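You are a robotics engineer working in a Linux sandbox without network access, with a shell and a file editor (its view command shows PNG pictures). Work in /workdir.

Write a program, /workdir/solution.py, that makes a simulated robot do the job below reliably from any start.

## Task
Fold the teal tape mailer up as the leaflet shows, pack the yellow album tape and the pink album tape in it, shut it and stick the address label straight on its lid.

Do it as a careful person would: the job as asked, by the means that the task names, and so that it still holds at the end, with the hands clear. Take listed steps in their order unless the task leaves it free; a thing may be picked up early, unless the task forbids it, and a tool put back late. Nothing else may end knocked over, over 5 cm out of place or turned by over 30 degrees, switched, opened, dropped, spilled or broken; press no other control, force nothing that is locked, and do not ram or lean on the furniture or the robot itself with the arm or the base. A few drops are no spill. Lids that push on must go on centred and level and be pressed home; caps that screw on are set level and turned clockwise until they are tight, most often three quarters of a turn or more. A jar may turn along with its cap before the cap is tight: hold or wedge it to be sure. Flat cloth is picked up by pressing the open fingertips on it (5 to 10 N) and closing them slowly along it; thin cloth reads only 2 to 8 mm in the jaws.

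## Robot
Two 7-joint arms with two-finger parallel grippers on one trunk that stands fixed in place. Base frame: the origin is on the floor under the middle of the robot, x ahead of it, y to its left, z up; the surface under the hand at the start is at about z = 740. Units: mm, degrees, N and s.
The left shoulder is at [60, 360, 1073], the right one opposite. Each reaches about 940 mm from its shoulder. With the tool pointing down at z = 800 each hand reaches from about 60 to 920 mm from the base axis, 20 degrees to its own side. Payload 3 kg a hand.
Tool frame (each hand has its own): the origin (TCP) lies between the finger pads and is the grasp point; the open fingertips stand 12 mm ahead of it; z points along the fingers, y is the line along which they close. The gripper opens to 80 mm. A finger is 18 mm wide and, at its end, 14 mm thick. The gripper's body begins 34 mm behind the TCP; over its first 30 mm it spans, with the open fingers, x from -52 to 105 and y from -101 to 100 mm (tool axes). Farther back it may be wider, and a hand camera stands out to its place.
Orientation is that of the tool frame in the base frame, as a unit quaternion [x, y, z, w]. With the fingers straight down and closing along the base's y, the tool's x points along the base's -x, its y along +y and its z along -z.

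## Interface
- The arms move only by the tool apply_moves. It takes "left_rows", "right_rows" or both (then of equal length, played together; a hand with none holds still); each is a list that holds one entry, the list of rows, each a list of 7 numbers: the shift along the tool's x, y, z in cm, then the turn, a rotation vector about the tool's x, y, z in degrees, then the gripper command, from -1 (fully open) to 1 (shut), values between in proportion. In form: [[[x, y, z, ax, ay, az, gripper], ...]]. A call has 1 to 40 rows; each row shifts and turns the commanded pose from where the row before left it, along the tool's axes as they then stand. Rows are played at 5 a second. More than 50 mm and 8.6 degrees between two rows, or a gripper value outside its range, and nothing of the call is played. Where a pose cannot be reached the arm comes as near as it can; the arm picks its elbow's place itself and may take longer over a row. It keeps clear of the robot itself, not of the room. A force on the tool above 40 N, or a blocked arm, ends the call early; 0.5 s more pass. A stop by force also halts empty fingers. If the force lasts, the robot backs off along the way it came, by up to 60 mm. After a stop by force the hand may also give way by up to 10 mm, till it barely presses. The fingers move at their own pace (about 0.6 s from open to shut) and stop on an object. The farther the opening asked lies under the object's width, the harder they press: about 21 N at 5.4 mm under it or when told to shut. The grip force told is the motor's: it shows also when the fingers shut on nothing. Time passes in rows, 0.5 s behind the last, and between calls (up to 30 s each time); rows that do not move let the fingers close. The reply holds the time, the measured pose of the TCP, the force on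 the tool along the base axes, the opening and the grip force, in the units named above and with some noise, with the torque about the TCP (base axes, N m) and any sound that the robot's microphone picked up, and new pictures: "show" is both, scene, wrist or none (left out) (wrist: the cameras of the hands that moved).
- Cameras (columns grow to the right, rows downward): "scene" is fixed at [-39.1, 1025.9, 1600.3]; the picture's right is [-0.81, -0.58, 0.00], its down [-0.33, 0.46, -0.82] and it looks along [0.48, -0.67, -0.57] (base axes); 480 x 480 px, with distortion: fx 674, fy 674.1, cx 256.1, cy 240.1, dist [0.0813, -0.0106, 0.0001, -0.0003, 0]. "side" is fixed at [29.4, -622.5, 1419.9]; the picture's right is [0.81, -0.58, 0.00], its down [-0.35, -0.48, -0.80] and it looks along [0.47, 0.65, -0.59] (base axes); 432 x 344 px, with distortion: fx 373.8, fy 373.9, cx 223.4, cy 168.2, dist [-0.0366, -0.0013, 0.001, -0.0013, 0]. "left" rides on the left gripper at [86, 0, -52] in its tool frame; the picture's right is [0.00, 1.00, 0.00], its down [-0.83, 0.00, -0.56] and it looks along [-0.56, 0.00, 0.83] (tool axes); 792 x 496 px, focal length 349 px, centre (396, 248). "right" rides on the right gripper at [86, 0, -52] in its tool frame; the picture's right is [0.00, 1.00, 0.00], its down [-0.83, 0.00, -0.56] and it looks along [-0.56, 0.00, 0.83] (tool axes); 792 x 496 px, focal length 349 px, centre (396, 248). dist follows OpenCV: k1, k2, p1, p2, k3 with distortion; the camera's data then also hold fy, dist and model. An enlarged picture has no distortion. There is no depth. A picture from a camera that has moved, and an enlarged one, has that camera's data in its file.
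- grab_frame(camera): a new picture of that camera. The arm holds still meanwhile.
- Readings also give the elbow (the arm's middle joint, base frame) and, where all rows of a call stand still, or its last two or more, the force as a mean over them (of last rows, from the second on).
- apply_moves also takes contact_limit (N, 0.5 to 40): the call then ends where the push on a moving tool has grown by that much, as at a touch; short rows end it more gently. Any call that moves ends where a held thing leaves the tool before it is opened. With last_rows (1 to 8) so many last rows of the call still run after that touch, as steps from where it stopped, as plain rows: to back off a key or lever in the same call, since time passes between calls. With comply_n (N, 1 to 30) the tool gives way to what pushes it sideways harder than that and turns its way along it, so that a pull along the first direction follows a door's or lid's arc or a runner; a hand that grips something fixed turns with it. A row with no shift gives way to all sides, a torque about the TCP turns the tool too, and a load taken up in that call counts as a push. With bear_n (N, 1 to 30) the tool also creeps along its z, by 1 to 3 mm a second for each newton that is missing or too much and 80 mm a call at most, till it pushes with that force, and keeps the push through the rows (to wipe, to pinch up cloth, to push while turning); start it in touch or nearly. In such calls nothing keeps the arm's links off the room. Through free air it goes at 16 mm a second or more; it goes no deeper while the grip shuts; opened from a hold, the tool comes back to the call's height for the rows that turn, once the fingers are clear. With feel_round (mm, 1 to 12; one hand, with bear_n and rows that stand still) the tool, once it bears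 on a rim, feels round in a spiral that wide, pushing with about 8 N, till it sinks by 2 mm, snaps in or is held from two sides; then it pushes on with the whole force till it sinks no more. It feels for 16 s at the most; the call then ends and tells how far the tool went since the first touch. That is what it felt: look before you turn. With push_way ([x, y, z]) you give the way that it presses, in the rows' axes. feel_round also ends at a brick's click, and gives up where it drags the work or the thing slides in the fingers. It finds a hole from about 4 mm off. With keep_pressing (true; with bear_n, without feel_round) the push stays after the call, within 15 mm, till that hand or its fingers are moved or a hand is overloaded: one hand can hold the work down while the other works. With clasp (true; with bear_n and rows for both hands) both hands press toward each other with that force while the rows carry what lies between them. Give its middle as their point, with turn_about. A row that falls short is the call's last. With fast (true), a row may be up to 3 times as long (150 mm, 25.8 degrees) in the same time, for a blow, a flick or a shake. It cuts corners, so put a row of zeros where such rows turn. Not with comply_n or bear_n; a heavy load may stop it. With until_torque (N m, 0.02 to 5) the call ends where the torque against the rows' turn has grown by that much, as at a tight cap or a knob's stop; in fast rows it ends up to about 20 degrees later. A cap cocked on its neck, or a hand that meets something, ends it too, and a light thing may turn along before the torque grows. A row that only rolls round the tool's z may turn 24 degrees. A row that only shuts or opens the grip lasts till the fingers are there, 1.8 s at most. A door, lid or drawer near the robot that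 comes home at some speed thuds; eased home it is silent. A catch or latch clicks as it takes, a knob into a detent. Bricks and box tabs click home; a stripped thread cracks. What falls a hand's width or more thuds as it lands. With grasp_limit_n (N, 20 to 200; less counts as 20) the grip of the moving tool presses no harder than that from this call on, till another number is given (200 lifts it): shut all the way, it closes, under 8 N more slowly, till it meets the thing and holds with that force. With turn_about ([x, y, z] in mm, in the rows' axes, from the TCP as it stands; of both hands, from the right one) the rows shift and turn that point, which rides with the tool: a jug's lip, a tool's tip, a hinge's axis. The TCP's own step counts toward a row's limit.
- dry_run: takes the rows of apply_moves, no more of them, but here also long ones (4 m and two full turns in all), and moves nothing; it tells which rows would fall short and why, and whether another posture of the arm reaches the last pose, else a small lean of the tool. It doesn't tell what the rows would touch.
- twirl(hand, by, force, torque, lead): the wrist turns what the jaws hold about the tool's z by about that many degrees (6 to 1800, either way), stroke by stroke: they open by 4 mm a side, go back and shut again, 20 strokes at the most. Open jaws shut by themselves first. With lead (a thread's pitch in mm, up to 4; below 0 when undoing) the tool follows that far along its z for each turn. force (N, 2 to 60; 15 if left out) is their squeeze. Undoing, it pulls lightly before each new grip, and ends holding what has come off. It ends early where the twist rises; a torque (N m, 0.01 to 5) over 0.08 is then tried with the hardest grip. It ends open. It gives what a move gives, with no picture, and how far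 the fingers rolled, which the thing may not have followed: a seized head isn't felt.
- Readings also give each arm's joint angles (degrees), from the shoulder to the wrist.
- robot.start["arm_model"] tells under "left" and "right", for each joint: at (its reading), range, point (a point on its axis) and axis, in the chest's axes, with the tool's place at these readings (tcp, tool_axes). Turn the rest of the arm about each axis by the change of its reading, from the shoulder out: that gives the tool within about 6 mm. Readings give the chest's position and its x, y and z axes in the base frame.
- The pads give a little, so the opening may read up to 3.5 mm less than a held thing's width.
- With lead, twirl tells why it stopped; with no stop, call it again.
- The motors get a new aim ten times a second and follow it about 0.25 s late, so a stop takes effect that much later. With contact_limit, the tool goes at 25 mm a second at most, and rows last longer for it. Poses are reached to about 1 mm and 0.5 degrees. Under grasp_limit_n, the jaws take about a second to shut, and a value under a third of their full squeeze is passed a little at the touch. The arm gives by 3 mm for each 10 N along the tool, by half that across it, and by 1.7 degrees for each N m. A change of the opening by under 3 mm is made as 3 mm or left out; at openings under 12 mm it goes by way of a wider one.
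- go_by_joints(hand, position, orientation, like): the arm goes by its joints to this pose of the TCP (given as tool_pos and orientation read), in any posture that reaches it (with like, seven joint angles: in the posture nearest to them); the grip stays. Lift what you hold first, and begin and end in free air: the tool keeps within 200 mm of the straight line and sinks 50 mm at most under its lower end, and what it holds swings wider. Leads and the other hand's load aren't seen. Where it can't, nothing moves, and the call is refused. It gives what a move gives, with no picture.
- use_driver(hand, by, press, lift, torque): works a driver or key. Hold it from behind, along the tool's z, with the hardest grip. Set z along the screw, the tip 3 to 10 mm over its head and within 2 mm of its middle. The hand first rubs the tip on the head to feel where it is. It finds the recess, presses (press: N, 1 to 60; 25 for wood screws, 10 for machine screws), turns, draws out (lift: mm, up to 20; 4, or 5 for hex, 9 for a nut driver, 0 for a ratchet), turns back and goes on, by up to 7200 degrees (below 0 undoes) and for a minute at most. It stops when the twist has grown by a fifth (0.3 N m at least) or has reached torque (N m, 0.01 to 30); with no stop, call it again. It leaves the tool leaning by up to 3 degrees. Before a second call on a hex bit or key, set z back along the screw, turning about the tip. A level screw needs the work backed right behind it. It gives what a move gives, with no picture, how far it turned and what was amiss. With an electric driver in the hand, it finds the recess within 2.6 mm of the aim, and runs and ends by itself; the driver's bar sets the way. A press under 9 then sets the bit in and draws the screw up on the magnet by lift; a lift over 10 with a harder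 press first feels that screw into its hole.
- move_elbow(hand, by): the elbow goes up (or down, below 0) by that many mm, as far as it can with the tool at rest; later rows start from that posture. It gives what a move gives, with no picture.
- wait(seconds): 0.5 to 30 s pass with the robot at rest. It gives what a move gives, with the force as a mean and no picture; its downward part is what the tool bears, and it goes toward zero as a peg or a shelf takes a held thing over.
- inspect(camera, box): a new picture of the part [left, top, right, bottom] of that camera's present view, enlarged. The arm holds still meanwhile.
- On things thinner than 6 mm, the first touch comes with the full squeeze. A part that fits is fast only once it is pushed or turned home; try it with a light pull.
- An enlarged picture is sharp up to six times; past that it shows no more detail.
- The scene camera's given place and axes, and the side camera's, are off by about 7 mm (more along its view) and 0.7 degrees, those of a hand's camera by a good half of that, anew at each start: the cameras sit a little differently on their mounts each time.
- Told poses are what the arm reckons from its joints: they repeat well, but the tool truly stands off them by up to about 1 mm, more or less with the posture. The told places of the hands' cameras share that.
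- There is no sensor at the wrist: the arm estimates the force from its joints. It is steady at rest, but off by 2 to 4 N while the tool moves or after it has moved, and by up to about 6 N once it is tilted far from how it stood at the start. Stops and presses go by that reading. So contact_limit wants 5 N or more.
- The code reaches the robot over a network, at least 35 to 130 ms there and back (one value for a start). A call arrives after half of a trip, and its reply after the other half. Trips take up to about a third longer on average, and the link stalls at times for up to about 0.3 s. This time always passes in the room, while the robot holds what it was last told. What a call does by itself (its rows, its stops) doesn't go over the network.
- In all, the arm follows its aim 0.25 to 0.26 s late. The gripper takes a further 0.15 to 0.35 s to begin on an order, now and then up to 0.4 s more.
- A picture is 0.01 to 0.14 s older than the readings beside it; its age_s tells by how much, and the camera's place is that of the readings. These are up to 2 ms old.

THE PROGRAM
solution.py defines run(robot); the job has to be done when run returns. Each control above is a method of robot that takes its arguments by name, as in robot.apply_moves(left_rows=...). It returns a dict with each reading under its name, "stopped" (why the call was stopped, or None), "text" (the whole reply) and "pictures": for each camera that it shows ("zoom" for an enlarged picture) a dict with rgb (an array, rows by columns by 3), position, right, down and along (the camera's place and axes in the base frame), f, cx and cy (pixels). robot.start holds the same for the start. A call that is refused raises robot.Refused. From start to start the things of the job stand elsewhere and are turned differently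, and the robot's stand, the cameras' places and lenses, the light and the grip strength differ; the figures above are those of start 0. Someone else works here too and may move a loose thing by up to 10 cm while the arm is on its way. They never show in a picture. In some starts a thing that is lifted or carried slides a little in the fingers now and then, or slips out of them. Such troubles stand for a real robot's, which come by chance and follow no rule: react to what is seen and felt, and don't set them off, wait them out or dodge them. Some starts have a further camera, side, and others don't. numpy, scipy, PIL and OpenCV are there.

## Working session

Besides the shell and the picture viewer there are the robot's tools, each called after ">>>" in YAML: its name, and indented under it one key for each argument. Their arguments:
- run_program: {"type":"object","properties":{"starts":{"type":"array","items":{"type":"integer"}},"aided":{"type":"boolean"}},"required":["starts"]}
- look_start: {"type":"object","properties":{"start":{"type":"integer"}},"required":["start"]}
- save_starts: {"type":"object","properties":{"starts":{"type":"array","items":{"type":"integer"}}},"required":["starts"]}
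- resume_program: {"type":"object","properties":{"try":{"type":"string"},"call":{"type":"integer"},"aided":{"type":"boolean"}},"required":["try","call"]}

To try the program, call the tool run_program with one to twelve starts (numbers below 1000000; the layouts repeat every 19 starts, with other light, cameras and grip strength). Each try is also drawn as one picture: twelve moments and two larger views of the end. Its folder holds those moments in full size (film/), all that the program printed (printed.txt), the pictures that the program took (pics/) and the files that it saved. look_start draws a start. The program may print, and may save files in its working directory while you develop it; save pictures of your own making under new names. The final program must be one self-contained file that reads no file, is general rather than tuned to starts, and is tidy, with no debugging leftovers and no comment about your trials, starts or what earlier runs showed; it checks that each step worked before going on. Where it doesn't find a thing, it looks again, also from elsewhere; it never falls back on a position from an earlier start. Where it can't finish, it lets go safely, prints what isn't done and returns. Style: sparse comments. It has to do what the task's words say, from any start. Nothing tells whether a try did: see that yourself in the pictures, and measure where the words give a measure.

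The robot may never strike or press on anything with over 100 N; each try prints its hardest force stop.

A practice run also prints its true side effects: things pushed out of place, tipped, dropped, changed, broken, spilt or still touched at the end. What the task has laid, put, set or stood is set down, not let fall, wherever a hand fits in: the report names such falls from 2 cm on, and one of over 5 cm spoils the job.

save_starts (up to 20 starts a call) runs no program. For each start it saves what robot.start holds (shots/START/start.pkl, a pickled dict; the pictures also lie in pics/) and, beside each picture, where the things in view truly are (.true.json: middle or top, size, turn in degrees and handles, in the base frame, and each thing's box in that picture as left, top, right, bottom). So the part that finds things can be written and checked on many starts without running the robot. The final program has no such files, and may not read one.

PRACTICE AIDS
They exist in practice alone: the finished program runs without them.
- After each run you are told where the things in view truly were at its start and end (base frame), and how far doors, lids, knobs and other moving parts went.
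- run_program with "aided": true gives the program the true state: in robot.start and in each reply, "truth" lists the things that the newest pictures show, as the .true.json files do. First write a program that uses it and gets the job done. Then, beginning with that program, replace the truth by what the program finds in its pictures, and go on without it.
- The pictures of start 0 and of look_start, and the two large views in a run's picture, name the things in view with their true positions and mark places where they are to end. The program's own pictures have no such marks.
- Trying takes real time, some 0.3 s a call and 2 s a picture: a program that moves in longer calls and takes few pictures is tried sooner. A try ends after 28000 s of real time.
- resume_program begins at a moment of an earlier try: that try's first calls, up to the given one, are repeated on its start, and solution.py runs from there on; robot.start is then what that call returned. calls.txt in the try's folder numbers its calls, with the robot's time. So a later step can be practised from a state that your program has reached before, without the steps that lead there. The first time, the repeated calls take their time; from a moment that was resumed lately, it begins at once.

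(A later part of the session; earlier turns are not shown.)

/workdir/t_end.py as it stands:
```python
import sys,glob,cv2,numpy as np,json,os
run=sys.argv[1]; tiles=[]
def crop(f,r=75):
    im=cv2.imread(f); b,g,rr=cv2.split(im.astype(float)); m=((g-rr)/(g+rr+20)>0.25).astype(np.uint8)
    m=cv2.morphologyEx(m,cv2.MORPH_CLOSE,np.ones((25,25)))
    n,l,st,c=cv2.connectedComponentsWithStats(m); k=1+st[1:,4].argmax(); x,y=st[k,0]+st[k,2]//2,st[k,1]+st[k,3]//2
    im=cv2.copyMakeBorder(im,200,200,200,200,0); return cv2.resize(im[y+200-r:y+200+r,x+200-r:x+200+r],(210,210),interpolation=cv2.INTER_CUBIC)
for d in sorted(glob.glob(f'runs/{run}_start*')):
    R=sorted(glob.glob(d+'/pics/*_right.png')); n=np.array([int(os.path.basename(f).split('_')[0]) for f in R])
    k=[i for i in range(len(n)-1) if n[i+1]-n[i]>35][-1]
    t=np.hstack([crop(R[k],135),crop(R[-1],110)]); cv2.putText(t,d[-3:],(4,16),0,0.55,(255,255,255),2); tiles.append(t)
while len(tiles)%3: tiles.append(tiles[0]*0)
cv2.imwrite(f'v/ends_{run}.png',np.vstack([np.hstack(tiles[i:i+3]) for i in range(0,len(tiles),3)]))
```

>>> run_program:
  starts: [238,239,240,241,242,243,244,245,246,247]

```text
start 238: the program ran to its end; ended at 490 s after 224 calls; force stops 0; side effects: none; picture: runs/145_start238/film.png
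truly, at the start (base frame, mm): teal tape mailer middle [535.0, -75.0, 741.0], turned -73.0 degrees; yellow album tape middle [633.0, -379.0, 783.0], turned 94.0 degrees; teal tape mailer inside top [539.0, -74.0, 743.0], turned -73.0 degrees; pink album tape middle [563.0, -385.0, 783.0], turned 94.0 degrees; address label middle [546.0, 353.0, 815.0], turned -122.0 degrees; teal tape mailer left lid wing middle [672.0, 70.0, 741.0], turned to 0.0 degrees (shut 90.0, open 0.0); teal tape mailer left back ear middle [586.0, 55.0, 741.0], turned to 0.0 degrees (shut 90.0, open 0.0); teal tape mailer lid middle [700.0, -26.0, 741.0], turned to -0.0 degrees (shut 90.0, open 0.0); teal tape mailer left wall top middle [491.0, 71.0, 741.0], turned to 0.0 degrees (shut 90.0, open 0.0); mailer leaflet middle [808.0, 342.0, 873.0], turned -90.0 degrees; teal tape mailer back wall middle [619.0, -50.0, 741.0], turned to -0.0 degrees (shut 90.0, open 0.0); teal tape mailer left outer wall middle [501.0, 39.0, 741.0], turned to -0.0 degrees (shut 90.0, open 0.0); teal tape mailer left inner wall middle [482.0, 103.0, 741.0], turned to 0.0 degrees (shut 90.0, open 0.0); label feeder middle [578.0, 333.0, 777.0], turned -122.0 degrees; teal tape mailer right front ear middle [485.0, -205.0, 741.0], turned to -0.0 degrees (shut 90.0, open 0.0); teal tape mailer tuck flap middle [779.0, -2.0, 741.0], turned to -0.0 degrees (shut 90.0, open 0.0)
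truly, at the end (base frame, mm): teal tape mailer middle [473.0, -44.0, 741.0], turned -90.0 degrees; yellow album tape middle [493.0, -46.0, 751.0], turned 90.0 degrees; teal tape mailer inside top [477.0, -44.0, 743.0], turned -90.0 degrees; pink album tape middle [493.0, -47.0, 768.0], turned 90.0 degrees; address label middle [546.0, 353.0, 815.0], turned -122.0 degrees; teal tape mailer left wall top middle [473.0, 41.0, 803.0], turned to 81.6 degrees (shut 90.0, open 0.0); teal tape mailer right wall top middle [473.0, -129.0, 803.0], turned to 85.7 degrees (shut 90.0, open 0.0); teal tape mailer left front ear middle [442.0, 41.0, 771.0], turned to 89.5 degrees (shut 90.0, open 0.0); teal tape mailer right front ear middle [441.0, -129.0, 771.0], turned to 89.5 degrees (shut 90.0, open 0.0); teal tape mailer left outer wall middle [473.0, 44.0, 772.0], turned to 89.6 degrees (shut 90.0, open 0.0); teal tape mailer right outer wall middle [473.0, -133.0, 772.0], turned to 89.6 degrees (shut 90.0, open 0.0); teal tape mailer left lid wing middle [474.0, 30.0, 778.0], turned to 98.9 degrees (shut 90.0, open 0.0); teal tape mailer left inner wall middle [473.0, 37.0, 774.0], turned to 97.7 degrees (shut 90.0, open 0.0); teal tape mailer right lid wing middle [474.0, -118.0, 778.0], turned to 98.7 degrees (shut 90.0, open 0.0); teal tape mailer right inner wall middle [473.0, -125.0, 773.0], turned to 93.6 degrees (shut 90.0, open 0.0); teal tape mailer left back ear middle [504.0, 41.0, 770.0], turned to 89.5 degrees (shut 90.0, open 0.0)
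truly, parts that move: teal tape mailer left lid wing turns from 90 (shut) to 0 (open) degrees: 0 at the start, -5.5 to 170.3 on the way, 98.9 at the end; teal tape mailer left back ear turns from 90 (shut) to 0 (open) degrees: 0 at the start, 0 to 130.1 on the way, 89.5 at the end; teal tape mailer lid turns from 90 (shut) to 0 (open) degrees: -0 at the start, -4.1 to 91.5 on the way, 91.5 at the end; teal tape mailer left wall top turns from 90 (shut) to 0 (open) degrees: 0 at the start, 0 to 99 on the way, 81.6 at the end; teal tape mailer back wall turns from 90 (shut) to 0 (open) degrees: -0 at the start, -0 to 136.4 on the way, 90.9 at the end; teal tape mailer left outer wall turns from 90 (shut) to 0 (open) degrees: -0 at the start, -0 to 90.4 on the way, 89.6 at the end; teal tape mailer left inner wall turns from 90 (shut) to 0 (open) degrees: 0 at the start, 0 to 115.9 on the way, 97.7 at the end; teal tape mailer right front ear turns from 90 (shut) to 0 (open) degrees: -0 at the start, -0 to 145.3 on the way, 89.5 at the end
Trying again: the label has been moved.
Trying again: the label has been moved.
Stopped: the label has been moved. Not done: sticking the label on.

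start 239: the program ran to its end; ended at 527 s after 233 calls; force stops 0; side effects: none; picture: runs/145_start239/film.png
truly, at the start (base frame, mm): teal tape mailer middle [433.0, 53.0, 741.0], turned -90.0 degrees; yellow album tape middle [542.0, -268.0, 783.0], turned 139.0 degrees; teal tape mailer inside top [437.0, 53.0, 743.0], turned -90.0 degrees; pink album tape middle [496.0, -321.0, 783.0], turned 139.0 degrees; address label middle [489.0, 433.0, 815.0], turned -112.0 degrees; label feeder middle [524.0, 418.0, 777.0], turned -112.0 degrees; mailer leaflet middle [726.0, 430.0, 873.0], turned -91.0 degrees; teal tape mailer left back ear middle [519.0, 162.0, 741.0], turned to 0.0 degrees (shut 90.0, open 0.0); teal tape mailer left inner wall middle [434.0, 239.0, 741.0], turned to 0.0 degrees (shut 90.0, open 0.0); teal tape mailer left lid wing middle [607.0, 152.0, 741.0], turned to 0.0 degrees (shut 90.0, open 0.0); teal tape mailer left wall top middle [434.0, 206.0, 741.0], turned to 0.0 degrees (shut 90.0, open 0.0); tape holder middle [519.0, -294.0, 751.0], turned 139.0 degrees; teal tape mailer left outer wall middle [434.0, 172.0, 741.0], turned to -0.0 degrees (shut 90.0, open 0.0); teal tape mailer right inner wall middle [433.0, -133.0, 741.0], turned to 0.0 degrees (shut 90.0, open 0.0); pickup leaflet middle [726.0, -320.0, 873.0], turned 90.0 degrees; power tube middle [535.0, -457.0, 794.0], turned -90.0 degrees
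truly, at the end (base frame, mm): teal tape mailer middle [437.0, 24.0, 741.0], turned -90.0 degrees; yellow album tape middle [457.0, 24.0, 751.0], turned 90.0 degrees; teal tape mailer inside top [441.0, 24.0, 743.0], turned -90.0 degrees; pink album tape middle [457.0, 22.0, 768.0], turned 90.0 degrees; address label middle [437.0, 3.0, 803.0], turned -90.0 degrees; teal tape mailer right wall top middle [438.0, -61.0, 803.0], turned to 79.8 degrees (shut 90.0, open 0.0); teal tape mailer left wall top middle [437.0, 109.0, 803.0], turned to 82.7 degrees (shut 90.0, open 0.0); teal tape mailer right outer wall middle [438.0, -65.0, 772.0], turned to 89.6 degrees (shut 90.0, open 0.0); teal tape mailer right front ear middle [406.0, -61.0, 771.0], turned to 89.5 degrees (shut 90.0, open 0.0); teal tape mailer right lid wing middle [439.0, -51.0, 778.0], turned to 95.7 degrees (shut 90.0, open 0.0); teal tape mailer right inner wall middle [438.0, -58.0, 774.0], turned to 99.4 degrees (shut 90.0, open 0.0); teal tape mailer right back ear middle [469.0, -61.0, 770.0], turned to 89.5 degrees (shut 90.0, open 0.0); teal tape mailer lid middle [438.0, 24.0, 800.0], turned to 91.5 degrees (shut 90.0, open 0.0); label feeder middle [524.0, 418.0, 777.0], turned -112.0 degrees; teal tape mailer left outer wall middle [437.0, 112.0, 772.0], turned to 89.6 degrees (shut 90.0, open 0.0); teal tape mailer left front ear middle [405.0, 109.0, 771.0], turned to 89.5 degrees (shut 90.0, open 0.0)
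truly, parts that move: teal tape mailer left back ear turns from 90 (shut) to 0 (open) degrees: 0 at the start, 0 to 133.1 on the way, 89.5 at the end; teal tape mailer left inner wall turns from 90 (shut) to 0 (open) degrees: 0 at the start, 0 to 119.4 on the way, 96.6 at the end; teal tape mailer left lid wing turns from 90 (shut) to 0 (open) degrees: 0 at the start, -4 to 169.3 on the way, 98.1 at the end; teal tape mailer left wall top turns from 90 (shut) to 0 (open) degrees: 0 at the start, 0 to 99 on the way, 82.7 at the end; teal tape mailer left outer wall turns from 90 (shut) to 0 (open) degrees: -0 at the start, -0.1 to 90.4 on the way, 89.6 at the end; teal tape mailer right inner wall turns from 90 (shut) to 0 (open) degrees: 0 at the start, 0 to 120.7 on the way, 99.4 at the end; teal tape mailer right wall top turns from 90 (shut) to 0 (open) degrees: 0 at the start, 0 to 80 on the way, 79.8 at the end; teal tape mailer left front ear turns from 90 (shut) to 0 (open) degrees: -0 at the start, -0.1 to 151.2 on the way, 89.5 at the end
The mailer is folded, packed, shut and labelled.

start 240: the program ran to its end; ended at 541 s after 243 calls; force stops 0; side effects: none; picture: runs/145_start240/film.png
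truly, at the start (base frame, mm): teal tape mailer middle [551.0, 123.0, 741.0], turned -100.0 degrees; yellow album tape middle [571.0, -224.0, 783.0], turned -109.0 degrees; teal tape mailer inside top [554.0, 123.0, 743.0], turned -100.0 degrees; pink album tape middle [637.0, -247.0, 783.0], turned -109.0 degrees; address label middle [545.0, 454.0, 815.0], turned -82.0 degrees; teal tape mailer left inner wall middle [583.0, 307.0, 741.0], turned to 0.0 degrees (shut 90.0, open 0.0); teal tape mailer left wall top middle [577.0, 274.0, 741.0], turned to 0.0 degrees (shut 90.0, open 0.0); teal tape mailer left front ear middle [486.0, 247.0, 741.0], turned to -0.0 degrees (shut 90.0, open 0.0); teal tape mailer left outer wall middle [571.0, 240.0, 741.0], turned to -0.0 degrees (shut 90.0, open 0.0); label feeder middle [583.0, 459.0, 777.0], turned -82.0 degrees; teal tape mailer left back ear middle [654.0, 216.0, 741.0], turned to 0.0 degrees (shut 90.0, open 0.0); tape holder middle [604.0, -236.0, 751.0], turned -109.0 degrees; pickup leaflet middle [826.0, -270.0, 873.0], turned 90.0 degrees; teal tape mailer front wall middle [465.0, 139.0, 741.0], turned to 0.0 degrees (shut 90.0, open 0.0); power tube middle [635.0, -407.0, 794.0], turned -90.0 degrees; teal tape mailer back wall middle [636.0, 108.0, 741.0], turned to -0.0 degrees (shut 90.0, open 0.0)
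truly, at the end (base frame, mm): teal tape mailer middle [472.0, 66.0, 741.0], turned -90.0 degrees; yellow album tape middle [491.0, 67.0, 751.0], turned -90.0 degrees; teal tape mailer inside top [476.0, 66.0, 743.0], turned -90.0 degrees; pink album tape middle [491.0, 72.0, 768.0], turned -90.0 degrees; address label middle [472.0, 47.0, 802.0], turned -90.0 degrees; teal tape mailer right wall top middle [471.0, -19.0, 803.0], turned to 89.0 degrees (shut 90.0, open 0.0); teal tape mailer right front ear middle [440.0, -19.0, 771.0], turned to 89.5 degrees (shut 90.0, open 0.0); teal tape mailer right outer wall middle [471.0, -22.0, 772.0], turned to 89.5 degrees (shut 90.0, open 0.0); teal tape mailer right lid wing middle [472.0, -8.0, 778.0], turned to 97.5 degrees (shut 90.0, open 0.0); teal tape mailer right inner wall middle [471.0, -15.0, 773.0], turned to 90.4 degrees (shut 90.0, open 0.0); teal tape mailer left wall top middle [472.0, 151.0, 803.0], turned to 82.8 degrees (shut 90.0, open 0.0); teal tape mailer right back ear middle [503.0, -19.0, 770.0], turned to 89.5 degrees (shut 90.0, open 0.0); teal tape mailer lid middle [472.0, 66.0, 800.0], turned to 91.5 degrees (shut 90.0, open 0.0); teal tape mailer left front ear middle [440.0, 151.0, 771.0], turned to 89.5 degrees (shut 90.0, open 0.0); teal tape mailer left outer wall middle [472.0, 155.0, 772.0], turned to 89.6 degrees (shut 90.0, open 0.0); teal tape mailer front wall middle [415.0, 66.0, 772.0], turned to 89.4 degrees (shut 90.0, open 0.0)
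truly, parts that move: teal tape mailer left inner wall turns from 90 (shut) to 0 (open) degrees: 0 at the start, 0 to 116.8 on the way, 96.5 at the end; teal tape mailer left wall top turns from 90 (shut) to 0 (open) degrees: 0 at the start, 0 to 99.1 on the way, 82.8 at the end; teal tape mailer left front ear turns from 90 (shut) to 0 (open) degrees: -0 at the start, -0 to 152.3 on the way, 89.5 at the end; teal tape mailer left outer wall turns from 90 (shut) to 0 (open) degrees: -0 at the start, -0 to 90.4 on the way, 89.6 at the end; teal tape mailer left back ear turns from 90 (shut) to 0 (open) degrees: 0 at the start, 0 to 131.5 on the way, 89.5 at the end; teal tape mailer front wall turns from 90 (shut) to 0 (open) degrees: 0 at the start, -31.8 to 92.4 on the way, 89.4 at the end; teal tape mailer back wall turns from 90 (shut) to 0 (open) degrees: -0 at the start, -0 to 136.1 on the way, 90.9 at the end; teal tape mailer right inner wall turns from 90 (shut) to 0 (open) degrees: 0 at the start, 0 to 119.8 on the way, 90.4 at the end
Trying again: the holder with the tapes is not to be seen.
The mailer is folded, packed, shut and labelled.

start 241: the program ran to its end; ended at 531 s after 249 calls; force stops 0; side effects: none; picture: runs/145_start241/film.png
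truly, at the start (base frame, mm): teal tape mailer middle [436.0, 10.0, 741.0], turned -91.0 degrees; yellow album tape middle [579.0, -417.0, 783.0], turned 18.0 degrees; teal tape mailer inside top [440.0, 10.0, 743.0], turned -91.0 degrees; pink album tape middle [557.0, -350.0, 783.0], turned 18.0 degrees; address label middle [460.0, 348.0, 815.0], turned -95.0 degrees; teal tape mailer left lid wing middle [611.0, 106.0, 741.0], turned to 0.0 degrees (shut 90.0, open 0.0); teal tape mailer left back ear middle [523.0, 118.0, 741.0], turned to 0.0 degrees (shut 90.0, open 0.0); teal tape mailer lid middle [608.0, 7.0, 741.0], turned to -0.0 degrees (shut 90.0, open 0.0); teal tape mailer back wall middle [523.0, 8.0, 741.0], turned to -0.0 degrees (shut 90.0, open 0.0); teal tape mailer left outer wall middle [438.0, 129.0, 741.0], turned to -0.0 degrees (shut 90.0, open 0.0); teal tape mailer left wall top middle [438.0, 162.0, 741.0], turned to 0.0 degrees (shut 90.0, open 0.0); teal tape mailer tuck flap middle [690.0, 5.0, 741.0], turned to -0.0 degrees (shut 90.0, open 0.0); teal tape mailer left inner wall middle [439.0, 196.0, 741.0], turned to 0.0 degrees (shut 90.0, open 0.0); label feeder middle [497.0, 344.0, 777.0], turned -95.0 degrees; tape holder middle [568.0, -384.0, 751.0], turned 18.0 degrees; teal tape mailer right lid wing middle [607.0, -93.0, 741.0], turned to 0.0 degrees (shut 90.0, open 0.0)
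truly, at the end (base frame, mm): teal tape mailer middle [438.0, 9.0, 741.0], turned -90.0 degrees; yellow album tape middle [457.0, 8.0, 751.0], turned 90.0 degrees; teal tape mailer inside top [442.0, 9.0, 743.0], turned -90.0 degrees; pink album tape middle [457.0, 8.0, 768.0], turned 90.0 degrees; address label middle [439.0, -10.0, 802.0], turned -90.0 degrees; teal tape mailer left wall top middle [437.0, 94.0, 803.0], turned to 83.2 degrees (shut 90.0, open 0.0); teal tape mailer right wall top middle [438.0, -77.0, 803.0], turned to 82.5 degrees (shut 90.0, open 0.0); label feeder middle [497.0, 344.0, 777.0], turned -95.0 degrees; teal tape mailer left outer wall middle [437.0, 97.0, 772.0], turned to 89.6 degrees (shut 90.0, open 0.0); teal tape mailer left front ear middle [405.0, 94.0, 771.0], turned to 89.5 degrees (shut 90.0, open 0.0); teal tape mailer right outer wall middle [438.0, -80.0, 772.0], turned to 89.6 degrees (shut 90.0, open 0.0); teal tape mailer left lid wing middle [438.0, 82.0, 778.0], turned to 98.1 degrees (shut 90.0, open 0.0); teal tape mailer right front ear middle [406.0, -77.0, 771.0], turned to 89.5 degrees (shut 90.0, open 0.0); teal tape mailer left inner wall middle [437.0, 90.0, 773.0], turned to 96.1 degrees (shut 90.0, open 0.0); teal tape mailer right lid wing middle [439.0, -66.0, 778.0], turned to 96.8 degrees (shut 90.0, open 0.0); teal tape mailer right inner wall middle [438.0, -73.0, 773.0], turned to 96.8 degrees (shut 90.0, open 0.0)
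truly, parts that move: teal tape mailer left lid wing turns from 90 (shut) to 0 (open) degrees: 0 at the start, -4.5 to 169.4 on the way, 98.1 at the end; teal tape mailer left back ear turns from 90 (shut) to 0 (open) degrees: 0 at the start, 0 to 132.8 on the way, 89.5 at the end; teal tape mailer lid turns from 90 (shut) to 0 (open) degrees: -0 at the start, -4.7 to 91.5 on the way, 91.5 at the end; teal tape mailer back wall turns from 90 (shut) to 0 (open) degrees: -0 at the start, -0 to 136.3 on the way, 90.9 at the end; teal tape mailer left outer wall turns from 90 (shut) to 0 (open) degrees: -0 at the start, -0.1 to 90.4 on the way, 89.6 at the end; teal tape mailer left wall top turns from 90 (shut) to 0 (open) degrees: 0 at the start, 0 to 99 on the way, 83.2 at the end; teal tape mailer tuck flap turns from 90 (shut) to 0 (open) degrees: -0 at the start, -1.4 to 108.6 on the way, 88.1 at the end; teal tape mailer left inner wall turns from 90 (shut) to 0 (open) degrees: 0 at the start, 0 to 119 on the way, 96.1 at the end
The mailer is folded, packed, shut and labelled.

start 242: the program ran to its end; ended at 533 s after 226 calls; force stops 0; side effects: none; picture: runs/145_start242/film.png
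truly, at the start (base frame, mm): teal tape mailer middle [408.0, -47.0, 741.0], turned -116.0 degrees; yellow album tape middle [348.0, -454.0, 783.0], turned -178.0 degrees; teal tape mailer inside top [411.0, -49.0, 743.0], turned -116.0 degrees; pink album tape middle [351.0, -524.0, 783.0], turned -178.0 degrees; address label middle [405.0, 247.0, 815.0], turned -102.0 degrees; teal tape mailer left lid wing middle [607.0, -35.0, 741.0], turned to 0.0 degrees (shut 90.0, open 0.0); teal tape mailer left back ear middle [533.0, 13.0, 741.0], turned to 0.0 degrees (shut 90.0, open 0.0); pickup leaflet middle [676.0, -470.0, 873.0], turned 90.0 degrees; power tube middle [485.0, -607.0, 794.0], turned -90.0 degrees; tape holder middle [350.0, -489.0, 751.0], turned -178.0 degrees; mailer leaflet middle [689.0, 285.0, 873.0], turned -90.0 degrees; teal tape mailer left inner wall middle [490.0, 120.0, 741.0], turned to 0.0 degrees (shut 90.0, open 0.0); teal tape mailer left wall top middle [475.0, 90.0, 741.0], turned to 0.0 degrees (shut 90.0, open 0.0); blue pole magnet middle [815.0, 55.0, 759.0], turned 90.0 degrees; blue pole magnet middle [815.0, 28.0, 759.0], turned 90.0 degrees; red pole magnet middle [815.0, 82.0, 759.0], turned 90.0 degrees
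truly, at the end (base frame, mm): teal tape mailer middle [419.0, -43.0, 741.0], turned -90.0 degrees; yellow album tape middle [439.0, -41.0, 751.0], turned -90.0 degrees; pink album tape middle [439.0, -42.0, 768.0], turned -90.0 degrees; address label middle [419.0, -61.0, 802.0], turned -89.0 degrees; teal tape mailer left wall top middle [419.0, 43.0, 803.0], turned to 84.3 degrees (shut 90.0, open 0.0); teal tape mailer left lid wing middle [420.0, 31.0, 778.0], turned to 98.2 degrees (shut 90.0, open 0.0); teal tape mailer left outer wall middle [419.0, 46.0, 772.0], turned to 89.6 degrees (shut 90.0, open 0.0); label feeder middle [442.0, 239.0, 777.0], turned -102.0 degrees; teal tape mailer left inner wall middle [419.0, 39.0, 773.0], turned to 95.0 degrees (shut 90.0, open 0.0); teal tape mailer left front ear middle [387.0, 42.0, 771.0], turned to 89.5 degrees (shut 90.0, open 0.0); teal tape mailer left back ear middle [450.0, 43.0, 770.0], turned to 89.5 degrees (shut 90.0, open 0.0); teal tape mailer lid middle [420.0, -43.0, 800.0], turned to 91.5 degrees (shut 90.0, open 0.0); teal tape mailer right wall top middle [420.0, -128.0, 803.0], turned to 87.5 degrees (shut 90.0, open 0.0); teal tape mailer front wall middle [363.0, -43.0, 772.0], turned to 89.3 degrees (shut 90.0, open 0.0); teal tape mailer tuck flap middle [366.0, -43.0, 771.0], turned to 88.1 degrees (shut 90.0, open 0.0); teal tape mailer back wall middle [475.0, -42.0, 772.0], turned to 90.9 degrees (shut 90.0, open 0.0)
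truly, parts that move: teal tape mailer left lid wing turns from 90 (shut) to 0 (open) degrees: 0 at the start, -4.3 to 169.3 on the way, 98.2 at the end; teal tape mailer left back ear turns from 90 (shut) to 0 (open) degrees: 0 at the start, 0 to 129 on the way, 89.5 at the end; teal tape mailer left inner wall turns from 90 (shut) to 0 (open) degrees: 0 at the start, 0 to 118.1 on the way, 95 at the end; teal tape mailer left wall top turns from 90 (shut) to 0 (open) degrees: 0 at the start, 0 to 99.1 on the way, 84.3 at the end; teal tape mailer right back ear turns from 90 (shut) to 0 (open) degrees: 0 at the start, -0.1 to 132.2 on the way, 89.5 at the end; teal tape mailer right inner wall turns from 90 (shut) to 0 (open) degrees: 0 at the start, 0 to 120.2 on the way, 91.9 at the end; teal tape mailer right wall top turns from 90 (shut) to 0 (open) degrees: 0 at the start, 0 to 87.9 on the way, 87.5 at the end; teal tape mailer right outer wall turns from 90 (shut) to 0 (open) degrees: -0 at the start, -1.3 to 100.8 on the way, 89.6 at the end
The mailer is folded, packed, shut and labelled.

start 243: the program ran to its end; ended at 538 s after 226 calls; force stops 0; side effects: none; picture: runs/145_start243/film.png
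truly, at the start (base frame, mm): teal tape mailer middle [386.0, -57.0, 741.0], turned -97.0 degrees; yellow album tape middle [417.0, -445.0, 783.0], turned 135.0 degrees; teal tape mailer inside top [390.0, -57.0, 743.0], turned -97.0 degrees; pink album tape middle [367.0, -494.0, 783.0], turned 135.0 degrees; address label middle [274.0, 281.0, 815.0], turned -69.0 degrees; pickup leaflet middle [626.0, -470.0, 873.0], turned 90.0 degrees; power tube middle [435.0, -607.0, 794.0], turned -90.0 degrees; teal tape mailer left lid wing middle [570.0, 21.0, 741.0], turned to 0.0 degrees (shut 90.0, open 0.0); tape holder middle [392.0, -470.0, 751.0], turned 135.0 degrees; teal tape mailer lid middle [558.0, -78.0, 741.0], turned to -0.0 degrees (shut 90.0, open 0.0); blue pole magnet middle [765.0, 28.0, 759.0], turned 90.0 degrees; blue pole magnet middle [765.0, 55.0, 759.0], turned 90.0 degrees; teal tape mailer left back ear middle [485.0, 42.0, 741.0], turned to 0.0 degrees (shut 90.0, open 0.0); teal tape mailer tuck flap middle [639.0, -88.0, 741.0], turned to -0.0 degrees (shut 90.0, open 0.0); red pole magnet middle [765.0, 1.0, 759.0], turned 90.0 degrees; mailer leaflet middle [595.0, 274.0, 873.0], turned -88.0 degrees
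truly, at the end (base frame, mm): teal tape mailer middle [368.0, -44.0, 741.0], turned -90.0 degrees; teal tape mailer inside top [372.0, -44.0, 743.0], turned -90.0 degrees; address label middle [369.0, -63.0, 802.0], turned -90.0 degrees; teal tape mailer left wall top middle [368.0, 41.0, 803.0], turned to 84.1 degrees (shut 90.0, open 0.0); teal tape mailer left lid wing middle [369.0, 29.0, 778.0], turned to 98.3 degrees (shut 90.0, open 0.0); teal tape mailer left outer wall middle [368.0, 44.0, 772.0], turned to 89.6 degrees (shut 90.0, open 0.0); teal tape mailer left inner wall middle [368.0, 37.0, 773.0], turned to 95.2 degrees (shut 90.0, open 0.0); teal tape mailer left back ear middle [399.0, 41.0, 770.0], turned to 89.5 degrees (shut 90.0, open 0.0); teal tape mailer left front ear middle [336.0, 41.0, 771.0], turned to 89.5 degrees (shut 90.0, open 0.0); teal tape mailer lid middle [369.0, -44.0, 800.0], turned to 91.5 degrees (shut 90.0, open 0.0); teal tape mailer right wall top middle [369.0, -129.0, 803.0], turned to 80.2 degrees (shut 90.0, open 0.0); mailer leaflet middle [595.0, 274.0, 873.0], turned -88.0 degrees; label feeder middle [309.0, 294.0, 777.0], turned -69.0 degrees; teal tape mailer back wall middle [424.0, -44.0, 772.0], turned to 90.9 degrees (shut 90.0, open 0.0); tape holder middle [392.0, -470.0, 751.0], turned 135.0 degrees; teal tape mailer right outer wall middle [369.0, -133.0, 772.0], turned to 89.6 degrees (shut 90.0, open 0.0)
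truly, parts that move: teal tape mailer left lid wing turns from 90 (shut) to 0 (open) degrees: 0 at the start, -5.6 to 170.8 on the way, 98.3 at the end; teal tape mailer lid turns from 90 (shut) to 0 (open) degrees: -0 at the start, -4.2 to 91.5 on the way, 91.5 at the end; teal tape mailer left back ear turns from 90 (shut) to 0 (open) degrees: 0 at the start, 0 to 131.5 on the way, 89.5 at the end; teal tape mailer tuck flap turns from 90 (shut) to 0 (open) degrees: -0 at the start, -1.2 to 109.8 on the way, 88.1 at the end; teal tape mailer right inner wall turns from 90 (shut) to 0 (open) degrees: 0 at the start, 0 to 119.9 on the way, 99 at the end; teal tape mailer right wall top turns from 90 (shut) to 0 (open) degrees: 0 at the start, 0 to 80.4 on the way, 80.2 at the end; teal tape mailer right outer wall turns from 90 (shut) to 0 (open) degrees: -0 at the start, -1.1 to 100.9 on the way, 89.6 at the end; teal tape mailer right back ear turns from 90 (shut) to 0 (open) degrees: 0 at the start, -0.3 to 131 on the way, 89.5 at the end
The mailer is folded, packed, shut and labelled.

start 244: the program ran to its end; ended at 554 s after 237 calls; force stops 0; side effects: none; picture: runs/145_start244/film.png
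truly, at the start (base frame, mm): teal tape mailer middle [447.0, 59.0, 741.0], turned -82.0 degrees; yellow album tape middle [433.0, -266.0, 783.0], turned 82.0 degrees; teal tape mailer inside top [451.0, 59.0, 743.0], turned -82.0 degrees; pink album tape middle [364.0, -256.0, 783.0], turned 82.0 degrees; address label middle [343.0, 410.0, 815.0], turned -93.0 degrees; mailer leaflet middle [661.0, 434.0, 873.0], turned -87.0 degrees; teal tape mailer right inner wall middle [472.0, -126.0, 741.0], turned to 0.0 degrees (shut 90.0, open 0.0); teal tape mailer right wall top middle [467.0, -93.0, 741.0], turned to 0.0 degrees (shut 90.0, open 0.0); teal tape mailer left lid wing middle [605.0, 181.0, 741.0], turned to 0.0 degrees (shut 90.0, open 0.0); teal tape mailer right outer wall middle [463.0, -59.0, 741.0], turned to -0.0 degrees (shut 90.0, open 0.0); tape holder middle [399.0, -261.0, 751.0], turned 82.0 degrees; teal tape mailer right front ear middle [377.0, -62.0, 741.0], turned to -0.0 degrees (shut 90.0, open 0.0); blue pole magnet middle [815.0, 259.0, 759.0], turned 90.0 degrees; teal tape mailer left back ear middle [517.0, 179.0, 741.0], turned to 0.0 degrees (shut 90.0, open 0.0); teal tape mailer right back ear middle [546.0, -39.0, 741.0], turned to 0.0 degrees (shut 90.0, open 0.0); red pole magnet middle [815.0, 232.0, 759.0], turned 90.0 degrees
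truly, at the end (base frame, mm): teal tape mailer middle [419.0, 41.0, 741.0], turned -90.0 degrees; teal tape mailer inside top [423.0, 41.0, 743.0], turned -90.0 degrees; address label middle [417.0, 22.0, 802.0], turned -90.0 degrees; teal tape mailer right wall top middle [419.0, -44.0, 803.0], turned to 86.6 degrees (shut 90.0, open 0.0); teal tape mailer left wall top middle [419.0, 126.0, 803.0], turned to 84.5 degrees (shut 90.0, open 0.0); label feeder middle [380.0, 408.0, 777.0], turned -93.0 degrees; teal tape mailer right outer wall middle [419.0, -48.0, 772.0], turned to 89.6 degrees (shut 90.0, open 0.0); teal tape mailer right lid wing middle [420.0, -33.0, 778.0], turned to 97.9 degrees (shut 90.0, open 0.0); teal tape mailer right front ear middle [388.0, -44.0, 771.0], turned to 89.5 degrees (shut 90.0, open 0.0); teal tape mailer right inner wall middle [419.0, -40.0, 773.0], turned to 92.7 degrees (shut 90.0, open 0.0); tape holder middle [399.0, -261.0, 751.0], turned 82.0 degrees; teal tape mailer right back ear middle [450.0, -44.0, 770.0], turned to 89.5 degrees (shut 90.0, open 0.0); teal tape mailer left outer wall middle [419.0, 129.0, 772.0], turned to 89.6 degrees (shut 90.0, open 0.0); teal tape mailer left lid wing middle [419.0, 114.0, 778.0], turned to 99.2 degrees (shut 90.0, open 0.0); teal tape mailer left front ear middle [387.0, 126.0, 771.0], turned to 89.5 degrees (shut 90.0, open 0.0); teal tape mailer left inner wall middle [419.0, 122.0, 773.0], turned to 94.8 degrees (shut 90.0, open 0.0)
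truly, parts that move: teal tape mailer right inner wall turns from 90 (shut) to 0 (open) degrees: 0 at the start, 0 to 120.6 on the way, 92.7 at the end; teal tape mailer right wall top turns from 90 (shut) to 0 (open) degrees: 0 at the start, 0 to 86.8 on the way, 86.6 at the end; teal tape mailer left lid wing turns from 90 (shut) to 0 (open) degrees: 0 at the start, -3.5 to 170.8 on the way, 99.2 at the end; teal tape mailer right outer wall turns from 90 (shut) to 0 (open) degrees: -0 at the start, -1 to 99.7 on the way, 89.6 at the end; teal tape mailer right front ear turns from 90 (shut) to 0 (open) degrees: -0 at the start, -0 to 141.9 on the way, 89.5 at the end; teal tape mailer left back ear turns from 90 (shut) to 0 (open) degrees: 0 at the start, 0 to 131.8 on the way, 89.5 at the end; teal tape mailer right back ear turns from 90 (shut) to 0 (open) degrees: 0 at the start, -0.1 to 130.4 on the way, 89.5 at the end; teal tape mailer left inner wall turns from 90 (shut) to 0 (open) degrees: 0 at the start, 0 to 116.1 on the way, 94.8 at the end
The mailer is folded, packed, shut and labelled.

start 245: the program ran to its end; ended at 560 s after 278 calls; force stops 0; side effects: none; picture: runs/145_start245/film.png
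truly, at the start (base frame, mm): teal tape mailer middle [496.0, 36.0, 741.0], turned -82.0 degrees; yellow album tape middle [452.0, -258.0, 783.0], turned -153.0 degrees; teal tape mailer inside top [500.0, 36.0, 743.0], turned -82.0 degrees; pink album tape middle [484.0, -320.0, 783.0], turned -153.0 degrees; address label middle [428.0, 400.0, 815.0], turned -96.0 degrees; pickup leaflet middle [726.0, -320.0, 873.0], turned 90.0 degrees; teal tape mailer left inner wall middle [471.0, 220.0, 741.0], turned to 0.0 degrees (shut 90.0, open 0.0); teal tape mailer left wall top middle [476.0, 187.0, 741.0], turned to 0.0 degrees (shut 90.0, open 0.0); teal tape mailer left outer wall middle [480.0, 154.0, 741.0], turned to -0.0 degrees (shut 90.0, open 0.0); teal tape mailer left back ear middle [566.0, 156.0, 741.0], turned to 0.0 degrees (shut 90.0, open 0.0); label feeder middle [466.0, 396.0, 777.0], turned -96.0 degrees; power tube middle [535.0, -457.0, 794.0], turned -90.0 degrees; teal tape mailer left front ear middle [396.0, 134.0, 741.0], turned to -0.0 degrees (shut 90.0, open 0.0); teal tape mailer left lid wing middle [654.0, 158.0, 741.0], turned to 0.0 degrees (shut 90.0, open 0.0); tape holder middle [468.0, -289.0, 751.0], turned -153.0 degrees; mailer leaflet middle [708.0, 422.0, 873.0], turned -85.0 degrees
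truly, at the end (base frame, mm): teal tape mailer middle [438.0, 23.0, 741.0], turned -90.0 degrees; yellow album tape middle [457.0, 24.0, 751.0], turned -90.0 degrees; teal tape mailer inside top [442.0, 23.0, 743.0], turned -90.0 degrees; pink album tape middle [457.0, 26.0, 768.0], turned -90.0 degrees; address label middle [438.0, 4.0, 802.0], turned -89.0 degrees; teal tape mailer right wall top middle [438.0, -62.0, 803.0], turned to 80.4 degrees (shut 90.0, open 0.0); label feeder middle [466.0, 396.0, 777.0], turned -96.0 degrees; teal tape mailer right outer wall middle [438.0, -65.0, 772.0], turned to 89.6 degrees (shut 90.0, open 0.0); teal tape mailer right front ear middle [406.0, -62.0, 771.0], turned to 89.5 degrees (shut 90.0, open 0.0); teal tape mailer right lid wing middle [439.0, -51.0, 778.0], turned to 96.4 degrees (shut 90.0, open 0.0); teal tape mailer left wall top middle [437.0, 108.0, 803.0], turned to 85.3 degrees (shut 90.0, open 0.0); teal tape mailer right inner wall middle [438.0, -58.0, 774.0], turned to 98.8 degrees (shut 90.0, open 0.0); teal tape mailer right back ear middle [469.0, -62.0, 770.0], turned to 89.5 degrees (shut 90.0, open 0.0); teal tape mailer lid middle [438.0, 23.0, 800.0], turned to 91.5 degrees (shut 90.0, open 0.0); tape holder middle [468.0, -289.0, 751.0], turned -153.0 degrees; teal tape mailer left outer wall middle [437.0, 112.0, 772.0], turned to 89.6 degrees (shut 90.0, open 0.0)
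truly, parts that move: teal tape mailer left inner wall turns from 90 (shut) to 0 (open) degrees: 0 at the start, 0 to 111.4 on the way, 94 at the end; teal tape mailer left wall top turns from 90 (shut) to 0 (open) degrees: 0 at the start, 0 to 99.1 on the way, 85.3 at the end; teal tape mailer left outer wall turns from 90 (shut) to 0 (open) degrees: -0 at the start, -0 to 90.4 on the way, 89.6 at the end; teal tape mailer left back ear turns from 90 (shut) to 0 (open) degrees: 0 at the start, 0 to 130.5 on the way, 89.5 at the end; teal tape mailer left front ear turns from 90 (shut) to 0 (open) degrees: -0 at the start, -2 to 153.1 on the way, 89.5 at the end; teal tape mailer left lid wing turns from 90 (shut) to 0 (open) degrees: 0 at the start, -3.1 to 166.7 on the way, 96.4 at the end; teal tape mailer right inner wall turns from 90 (shut) to 0 (open) degrees: 0 at the start, 0 to 119.7 on the way, 98.8 at the end; teal tape mailer right front ear turns from 90 (shut) to 0 (open) degrees: -0 at the start, -0 to 141.4 on the way, 89.5 at the end
Trying again: the tape is not in the right hand.
The mailer is folded, packed, shut and labelled.

start 246: the program ran to its end; ended at 504 s after 225 calls; force stops 0; side effects: none; picture: runs/145_start246/film.png
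truly, at the start (base frame, mm): teal tape mailer middle [437.0, -33.0, 741.0], turned -88.0 degrees; yellow album tape middle [592.0, -350.0, 783.0], turned 69.0 degrees; teal tape mailer inside top [441.0, -33.0, 743.0], turned -88.0 degrees; pink album tape middle [527.0, -325.0, 783.0], turned 69.0 degrees; address label middle [462.0, 344.0, 815.0], turned -112.0 degrees; teal tape mailer left back ear middle [518.0, 80.0, 741.0], turned to 0.0 degrees (shut 90.0, open 0.0); teal tape mailer left lid wing middle [606.0, 74.0, 741.0], turned to 0.0 degrees (shut 90.0, open 0.0); tape holder middle [560.0, -337.0, 751.0], turned 69.0 degrees; teal tape mailer left wall top middle [430.0, 120.0, 741.0], turned to 0.0 degrees (shut 90.0, open 0.0); teal tape mailer left outer wall middle [432.0, 86.0, 741.0], turned to -0.0 degrees (shut 90.0, open 0.0); teal tape mailer left inner wall middle [429.0, 153.0, 741.0], turned to 0.0 degrees (shut 90.0, open 0.0); teal tape mailer back wall middle [524.0, -29.0, 741.0], turned to -0.0 degrees (shut 90.0, open 0.0); teal tape mailer lid middle [609.0, -26.0, 741.0], turned to -0.0 degrees (shut 90.0, open 0.0); teal tape mailer right inner wall middle [445.0, -219.0, 741.0], turned to 0.0 degrees (shut 90.0, open 0.0); teal tape mailer right wall top middle [443.0, -186.0, 741.0], turned to 0.0 degrees (shut 90.0, open 0.0); label feeder middle [497.0, 329.0, 777.0], turned -112.0 degrees
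truly, at the end (base frame, mm): teal tape mailer middle [437.0, 4.0, 741.0], turned -90.0 degrees; yellow album tape middle [456.0, 3.0, 751.0], turned 90.0 degrees; teal tape mailer inside top [441.0, 4.0, 743.0], turned -90.0 degrees; pink album tape middle [456.0, 4.0, 768.0], turned 90.0 degrees; address label middle [437.0, -14.0, 802.0], turned -89.0 degrees; teal tape mailer left wall top middle [437.0, 89.0, 803.0], turned to 84.2 degrees (shut 90.0, open 0.0); teal tape mailer right wall top middle [437.0, -81.0, 803.0], turned to 80.8 degrees (shut 90.0, open 0.0); label feeder middle [497.0, 329.0, 777.0], turned -112.0 degrees; teal tape mailer left outer wall middle [437.0, 92.0, 772.0], turned to 89.6 degrees (shut 90.0, open 0.0); teal tape mailer left front ear middle [405.0, 89.0, 771.0], turned to 89.5 degrees (shut 90.0, open 0.0); teal tape mailer right outer wall middle [437.0, -85.0, 772.0], turned to 89.6 degrees (shut 90.0, open 0.0); teal tape mailer left lid wing middle [437.0, 78.0, 778.0], turned to 97.7 degrees (shut 90.0, open 0.0); teal tape mailer right front ear middle [405.0, -81.0, 771.0], turned to 89.5 degrees (shut 90.0, open 0.0); teal tape mailer left inner wall middle [437.0, 85.0, 773.0], turned to 95.1 degrees (shut 90.0, open 0.0); teal tape mailer right lid wing middle [438.0, -70.0, 778.0], turned to 98.6 degrees (shut 90.0, open 0.0); teal tape mailer right inner wall middle [437.0, -77.0, 774.0], turned to 98.4 degrees (shut 90.0, open 0.0)
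truly, parts that move: teal tape mailer left back ear turns from 90 (shut) to 0 (open) degrees: 0 at the start, 0 to 129.8 on the way, 89.5 at the end; teal tape mailer left lid wing turns from 90 (shut) to 0 (open) degrees: 0 at the start, -4.1 to 168.4 on the way, 97.7 at the end; teal tape mailer left wall top turns from 90 (shut) to 0 (open) degrees: 0 at the start, 0 to 98.9 on the way, 84.2 at the end; teal tape mailer left outer wall turns from 90 (shut) to 0 (open) degrees: -0 at the start, -0 to 90.4 on the way, 89.6 at the end; teal tape mailer left inner wall turns from 90 (shut) to 0 (open) degrees: 0 at the start, 0 to 113.1 on the way, 95.1 at the end; teal tape mailer back wall turns from 90 (shut) to 0 (open) degrees: -0 at the start, -0 to 136.2 on the way, 90.9 at the end; teal tape mailer lid turns from 90 (shut) to 0 (open) degrees: -0 at the start, -5.6 to 91.5 on the way, 91.5 at the end; teal tape mailer right inner wall turns from 90 (shut) to 0 (open) degrees: 0 at the start, 0 to 119.9 on the way, 98.4 at the end
The mailer is folded, packed, shut and labelled.

start 247: the program ran to its end; ended at 526 s after 225 calls; force stops 0; side effects: none; picture: runs/145_start247/film.png
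truly, at the start (base frame, mm): teal tape mailer middle [568.0, 45.0, 741.0], turned -91.0 degrees; yellow album tape middle [468.0, -349.0, 783.0], turned -136.0 degrees; teal tape mailer inside top [572.0, 45.0, 743.0], turned -91.0 degrees; pink album tape middle [516.0, -400.0, 783.0], turned -136.0 degrees; address label middle [470.0, 382.0, 815.0], turned -85.0 degrees; teal tape mailer left wall top middle [572.0, 198.0, 741.0], turned to 0.0 degrees (shut 90.0, open 0.0); teal tape mailer left inner wall middle [573.0, 231.0, 741.0], turned to 0.0 degrees (shut 90.0, open 0.0); teal tape mailer left outer wall middle [571.0, 164.0, 741.0], turned to -0.0 degrees (shut 90.0, open 0.0); teal tape mailer left back ear middle [657.0, 153.0, 741.0], turned to 0.0 degrees (shut 90.0, open 0.0); pickup leaflet middle [776.0, -370.0, 873.0], turned 90.0 degrees; teal tape mailer left front ear middle [485.0, 156.0, 741.0], turned to -0.0 degrees (shut 90.0, open 0.0); teal tape mailer right inner wall middle [564.0, -141.0, 741.0], turned to 0.0 degrees (shut 90.0, open 0.0); label feeder middle [508.0, 385.0, 777.0], turned -85.0 degrees; tape holder middle [492.0, -375.0, 751.0], turned -136.0 degrees; teal tape mailer left lid wing middle [744.0, 140.0, 741.0], turned to 0.0 degrees (shut 90.0, open 0.0); teal tape mailer back wall middle [656.0, 43.0, 741.0], turned to -0.0 degrees (shut 90.0, open 0.0)
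truly, at the end (base frame, mm): teal tape mailer middle [438.0, 4.0, 741.0], turned -90.0 degrees; yellow album tape middle [458.0, 6.0, 751.0], turned -90.0 degrees; pink album tape middle [457.0, 6.0, 768.0], turned -90.0 degrees; address label middle [437.0, -17.0, 802.0], turned -89.0 degrees; teal tape mailer left wall top middle [438.0, 90.0, 803.0], turned to 83.2 degrees (shut 90.0, open 0.0); teal tape mailer right wall top middle [438.0, -81.0, 803.0], turned to 82.3 degrees (shut 90.0, open 0.0); teal tape mailer left outer wall middle [438.0, 93.0, 772.0], turned to 89.6 degrees (shut 90.0, open 0.0); teal tape mailer left front ear middle [406.0, 89.0, 771.0], turned to 89.5 degrees (shut 90.0, open 0.0); teal tape mailer right outer wall middle [438.0, -84.0, 772.0], turned to 89.6 degrees (shut 90.0, open 0.0); teal tape mailer left lid wing middle [439.0, 78.0, 778.0], turned to 98.0 degrees (shut 90.0, open 0.0); teal tape mailer right front ear middle [407.0, -81.0, 771.0], turned to 89.5 degrees (shut 90.0, open 0.0); teal tape mailer left inner wall middle [438.0, 86.0, 773.0], turned to 96.1 degrees (shut 90.0, open 0.0); teal tape mailer right lid wing middle [439.0, -70.0, 778.0], turned to 97.5 degrees (shut 90.0, open 0.0); teal tape mailer right inner wall middle [438.0, -77.0, 773.0], turned to 97.0 degrees (shut 90.0, open 0.0); teal tape mailer left back ear middle [469.0, 90.0, 770.0], turned to 89.5 degrees (shut 90.0, open 0.0); teal tape mailer right back ear middle [469.0, -81.0, 770.0], turned to 89.5 degrees (shut 90.0, open 0.0)
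truly, parts that move: teal tape mailer left wall top turns from 90 (shut) to 0 (open) degrees: 0 at the start, 0 to 99 on the way, 83.2 at the end; teal tape mailer left inner wall turns from 90 (shut) to 0 (open) degrees: 0 at the start, 0 to 116 on the way, 96.1 at the end; teal tape mailer left outer wall turns from 90 (shut) to 0 (open) degrees: -0 at the start, -0.1 to 90.4 on the way, 89.6 at the end; teal tape mailer left back ear turns from 90 (shut) to 0 (open) degrees: 0 at the start, 0 to 131.3 on the way, 89.5 at the end; teal tape mailer left front ear turns from 90 (shut) to 0 (open) degrees: -0 at the start, -0 to 152.1 on the way, 89.5 at the end; teal tape mailer right inner wall turns from 90 (shut) to 0 (open) degrees: 0 at the start, 0 to 120 on the way, 97 at the end; teal tape mailer left lid wing turns from 90 (shut) to 0 (open) degrees: 0 at the start, -4.4 to 168.8 on the way, 98 at the end; teal tape mailer back wall turns from 90 (shut) to 0 (open) degrees: -0 at the start, -0 to 136.3 on the way, 90.9 at the end
The mailer is folded, packed, shut and labelled.
```

```bash
cd /workdir && cp solution.py old/final_145.py && cp p_job.py old/p_job_145.py && cp p_eyes.py old/p_eyes_145.py && cp p_base.py old/p_base_145.py && python3 t_end.py 145; ls runs/145_start238/pics | tail -20; tail -25 runs/145_start238/calls.txt | cut -c1-160
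```

```text
231_right.json
231_right.png
232_left.json
232_left.png
233_right.json
233_right.png
237_left.json
237_left.png
243_left.json
243_left.png
244_right.json
244_right.png
249_left.json
249_left.png
255_left.json
255_left.png
256_right.json
256_right.png
260_left.json
260_left.png
200 464.2 s apply_moves
201 465.0 s go_by_joints
202 465.8 s go_by_joints
203 466.0 s grab_frame
204 466.1 s grab_frame
205 466.3 s dry_run
206 466.4 s dry_run
207 469.6 s apply_moves
208 469.7 s grab_frame
209 472.4 s apply_moves
210 473.2 s apply_moves
211 476.0 s apply_moves
212 476.9 s go_by_joints
213 477.6 s go_by_joints
214 477.8 s grab_frame
215 477.9 s grab_frame
216 478.1 s dry_run
217 478.2 s dry_run
218 481.4 s apply_moves
219 481.5 s grab_frame
220 484.2 s apply_moves
221 485.1 s apply_moves
222 487.9 s apply_moves
223 488.7 s go_by_joints
224 489.5 s go_by_joints
```

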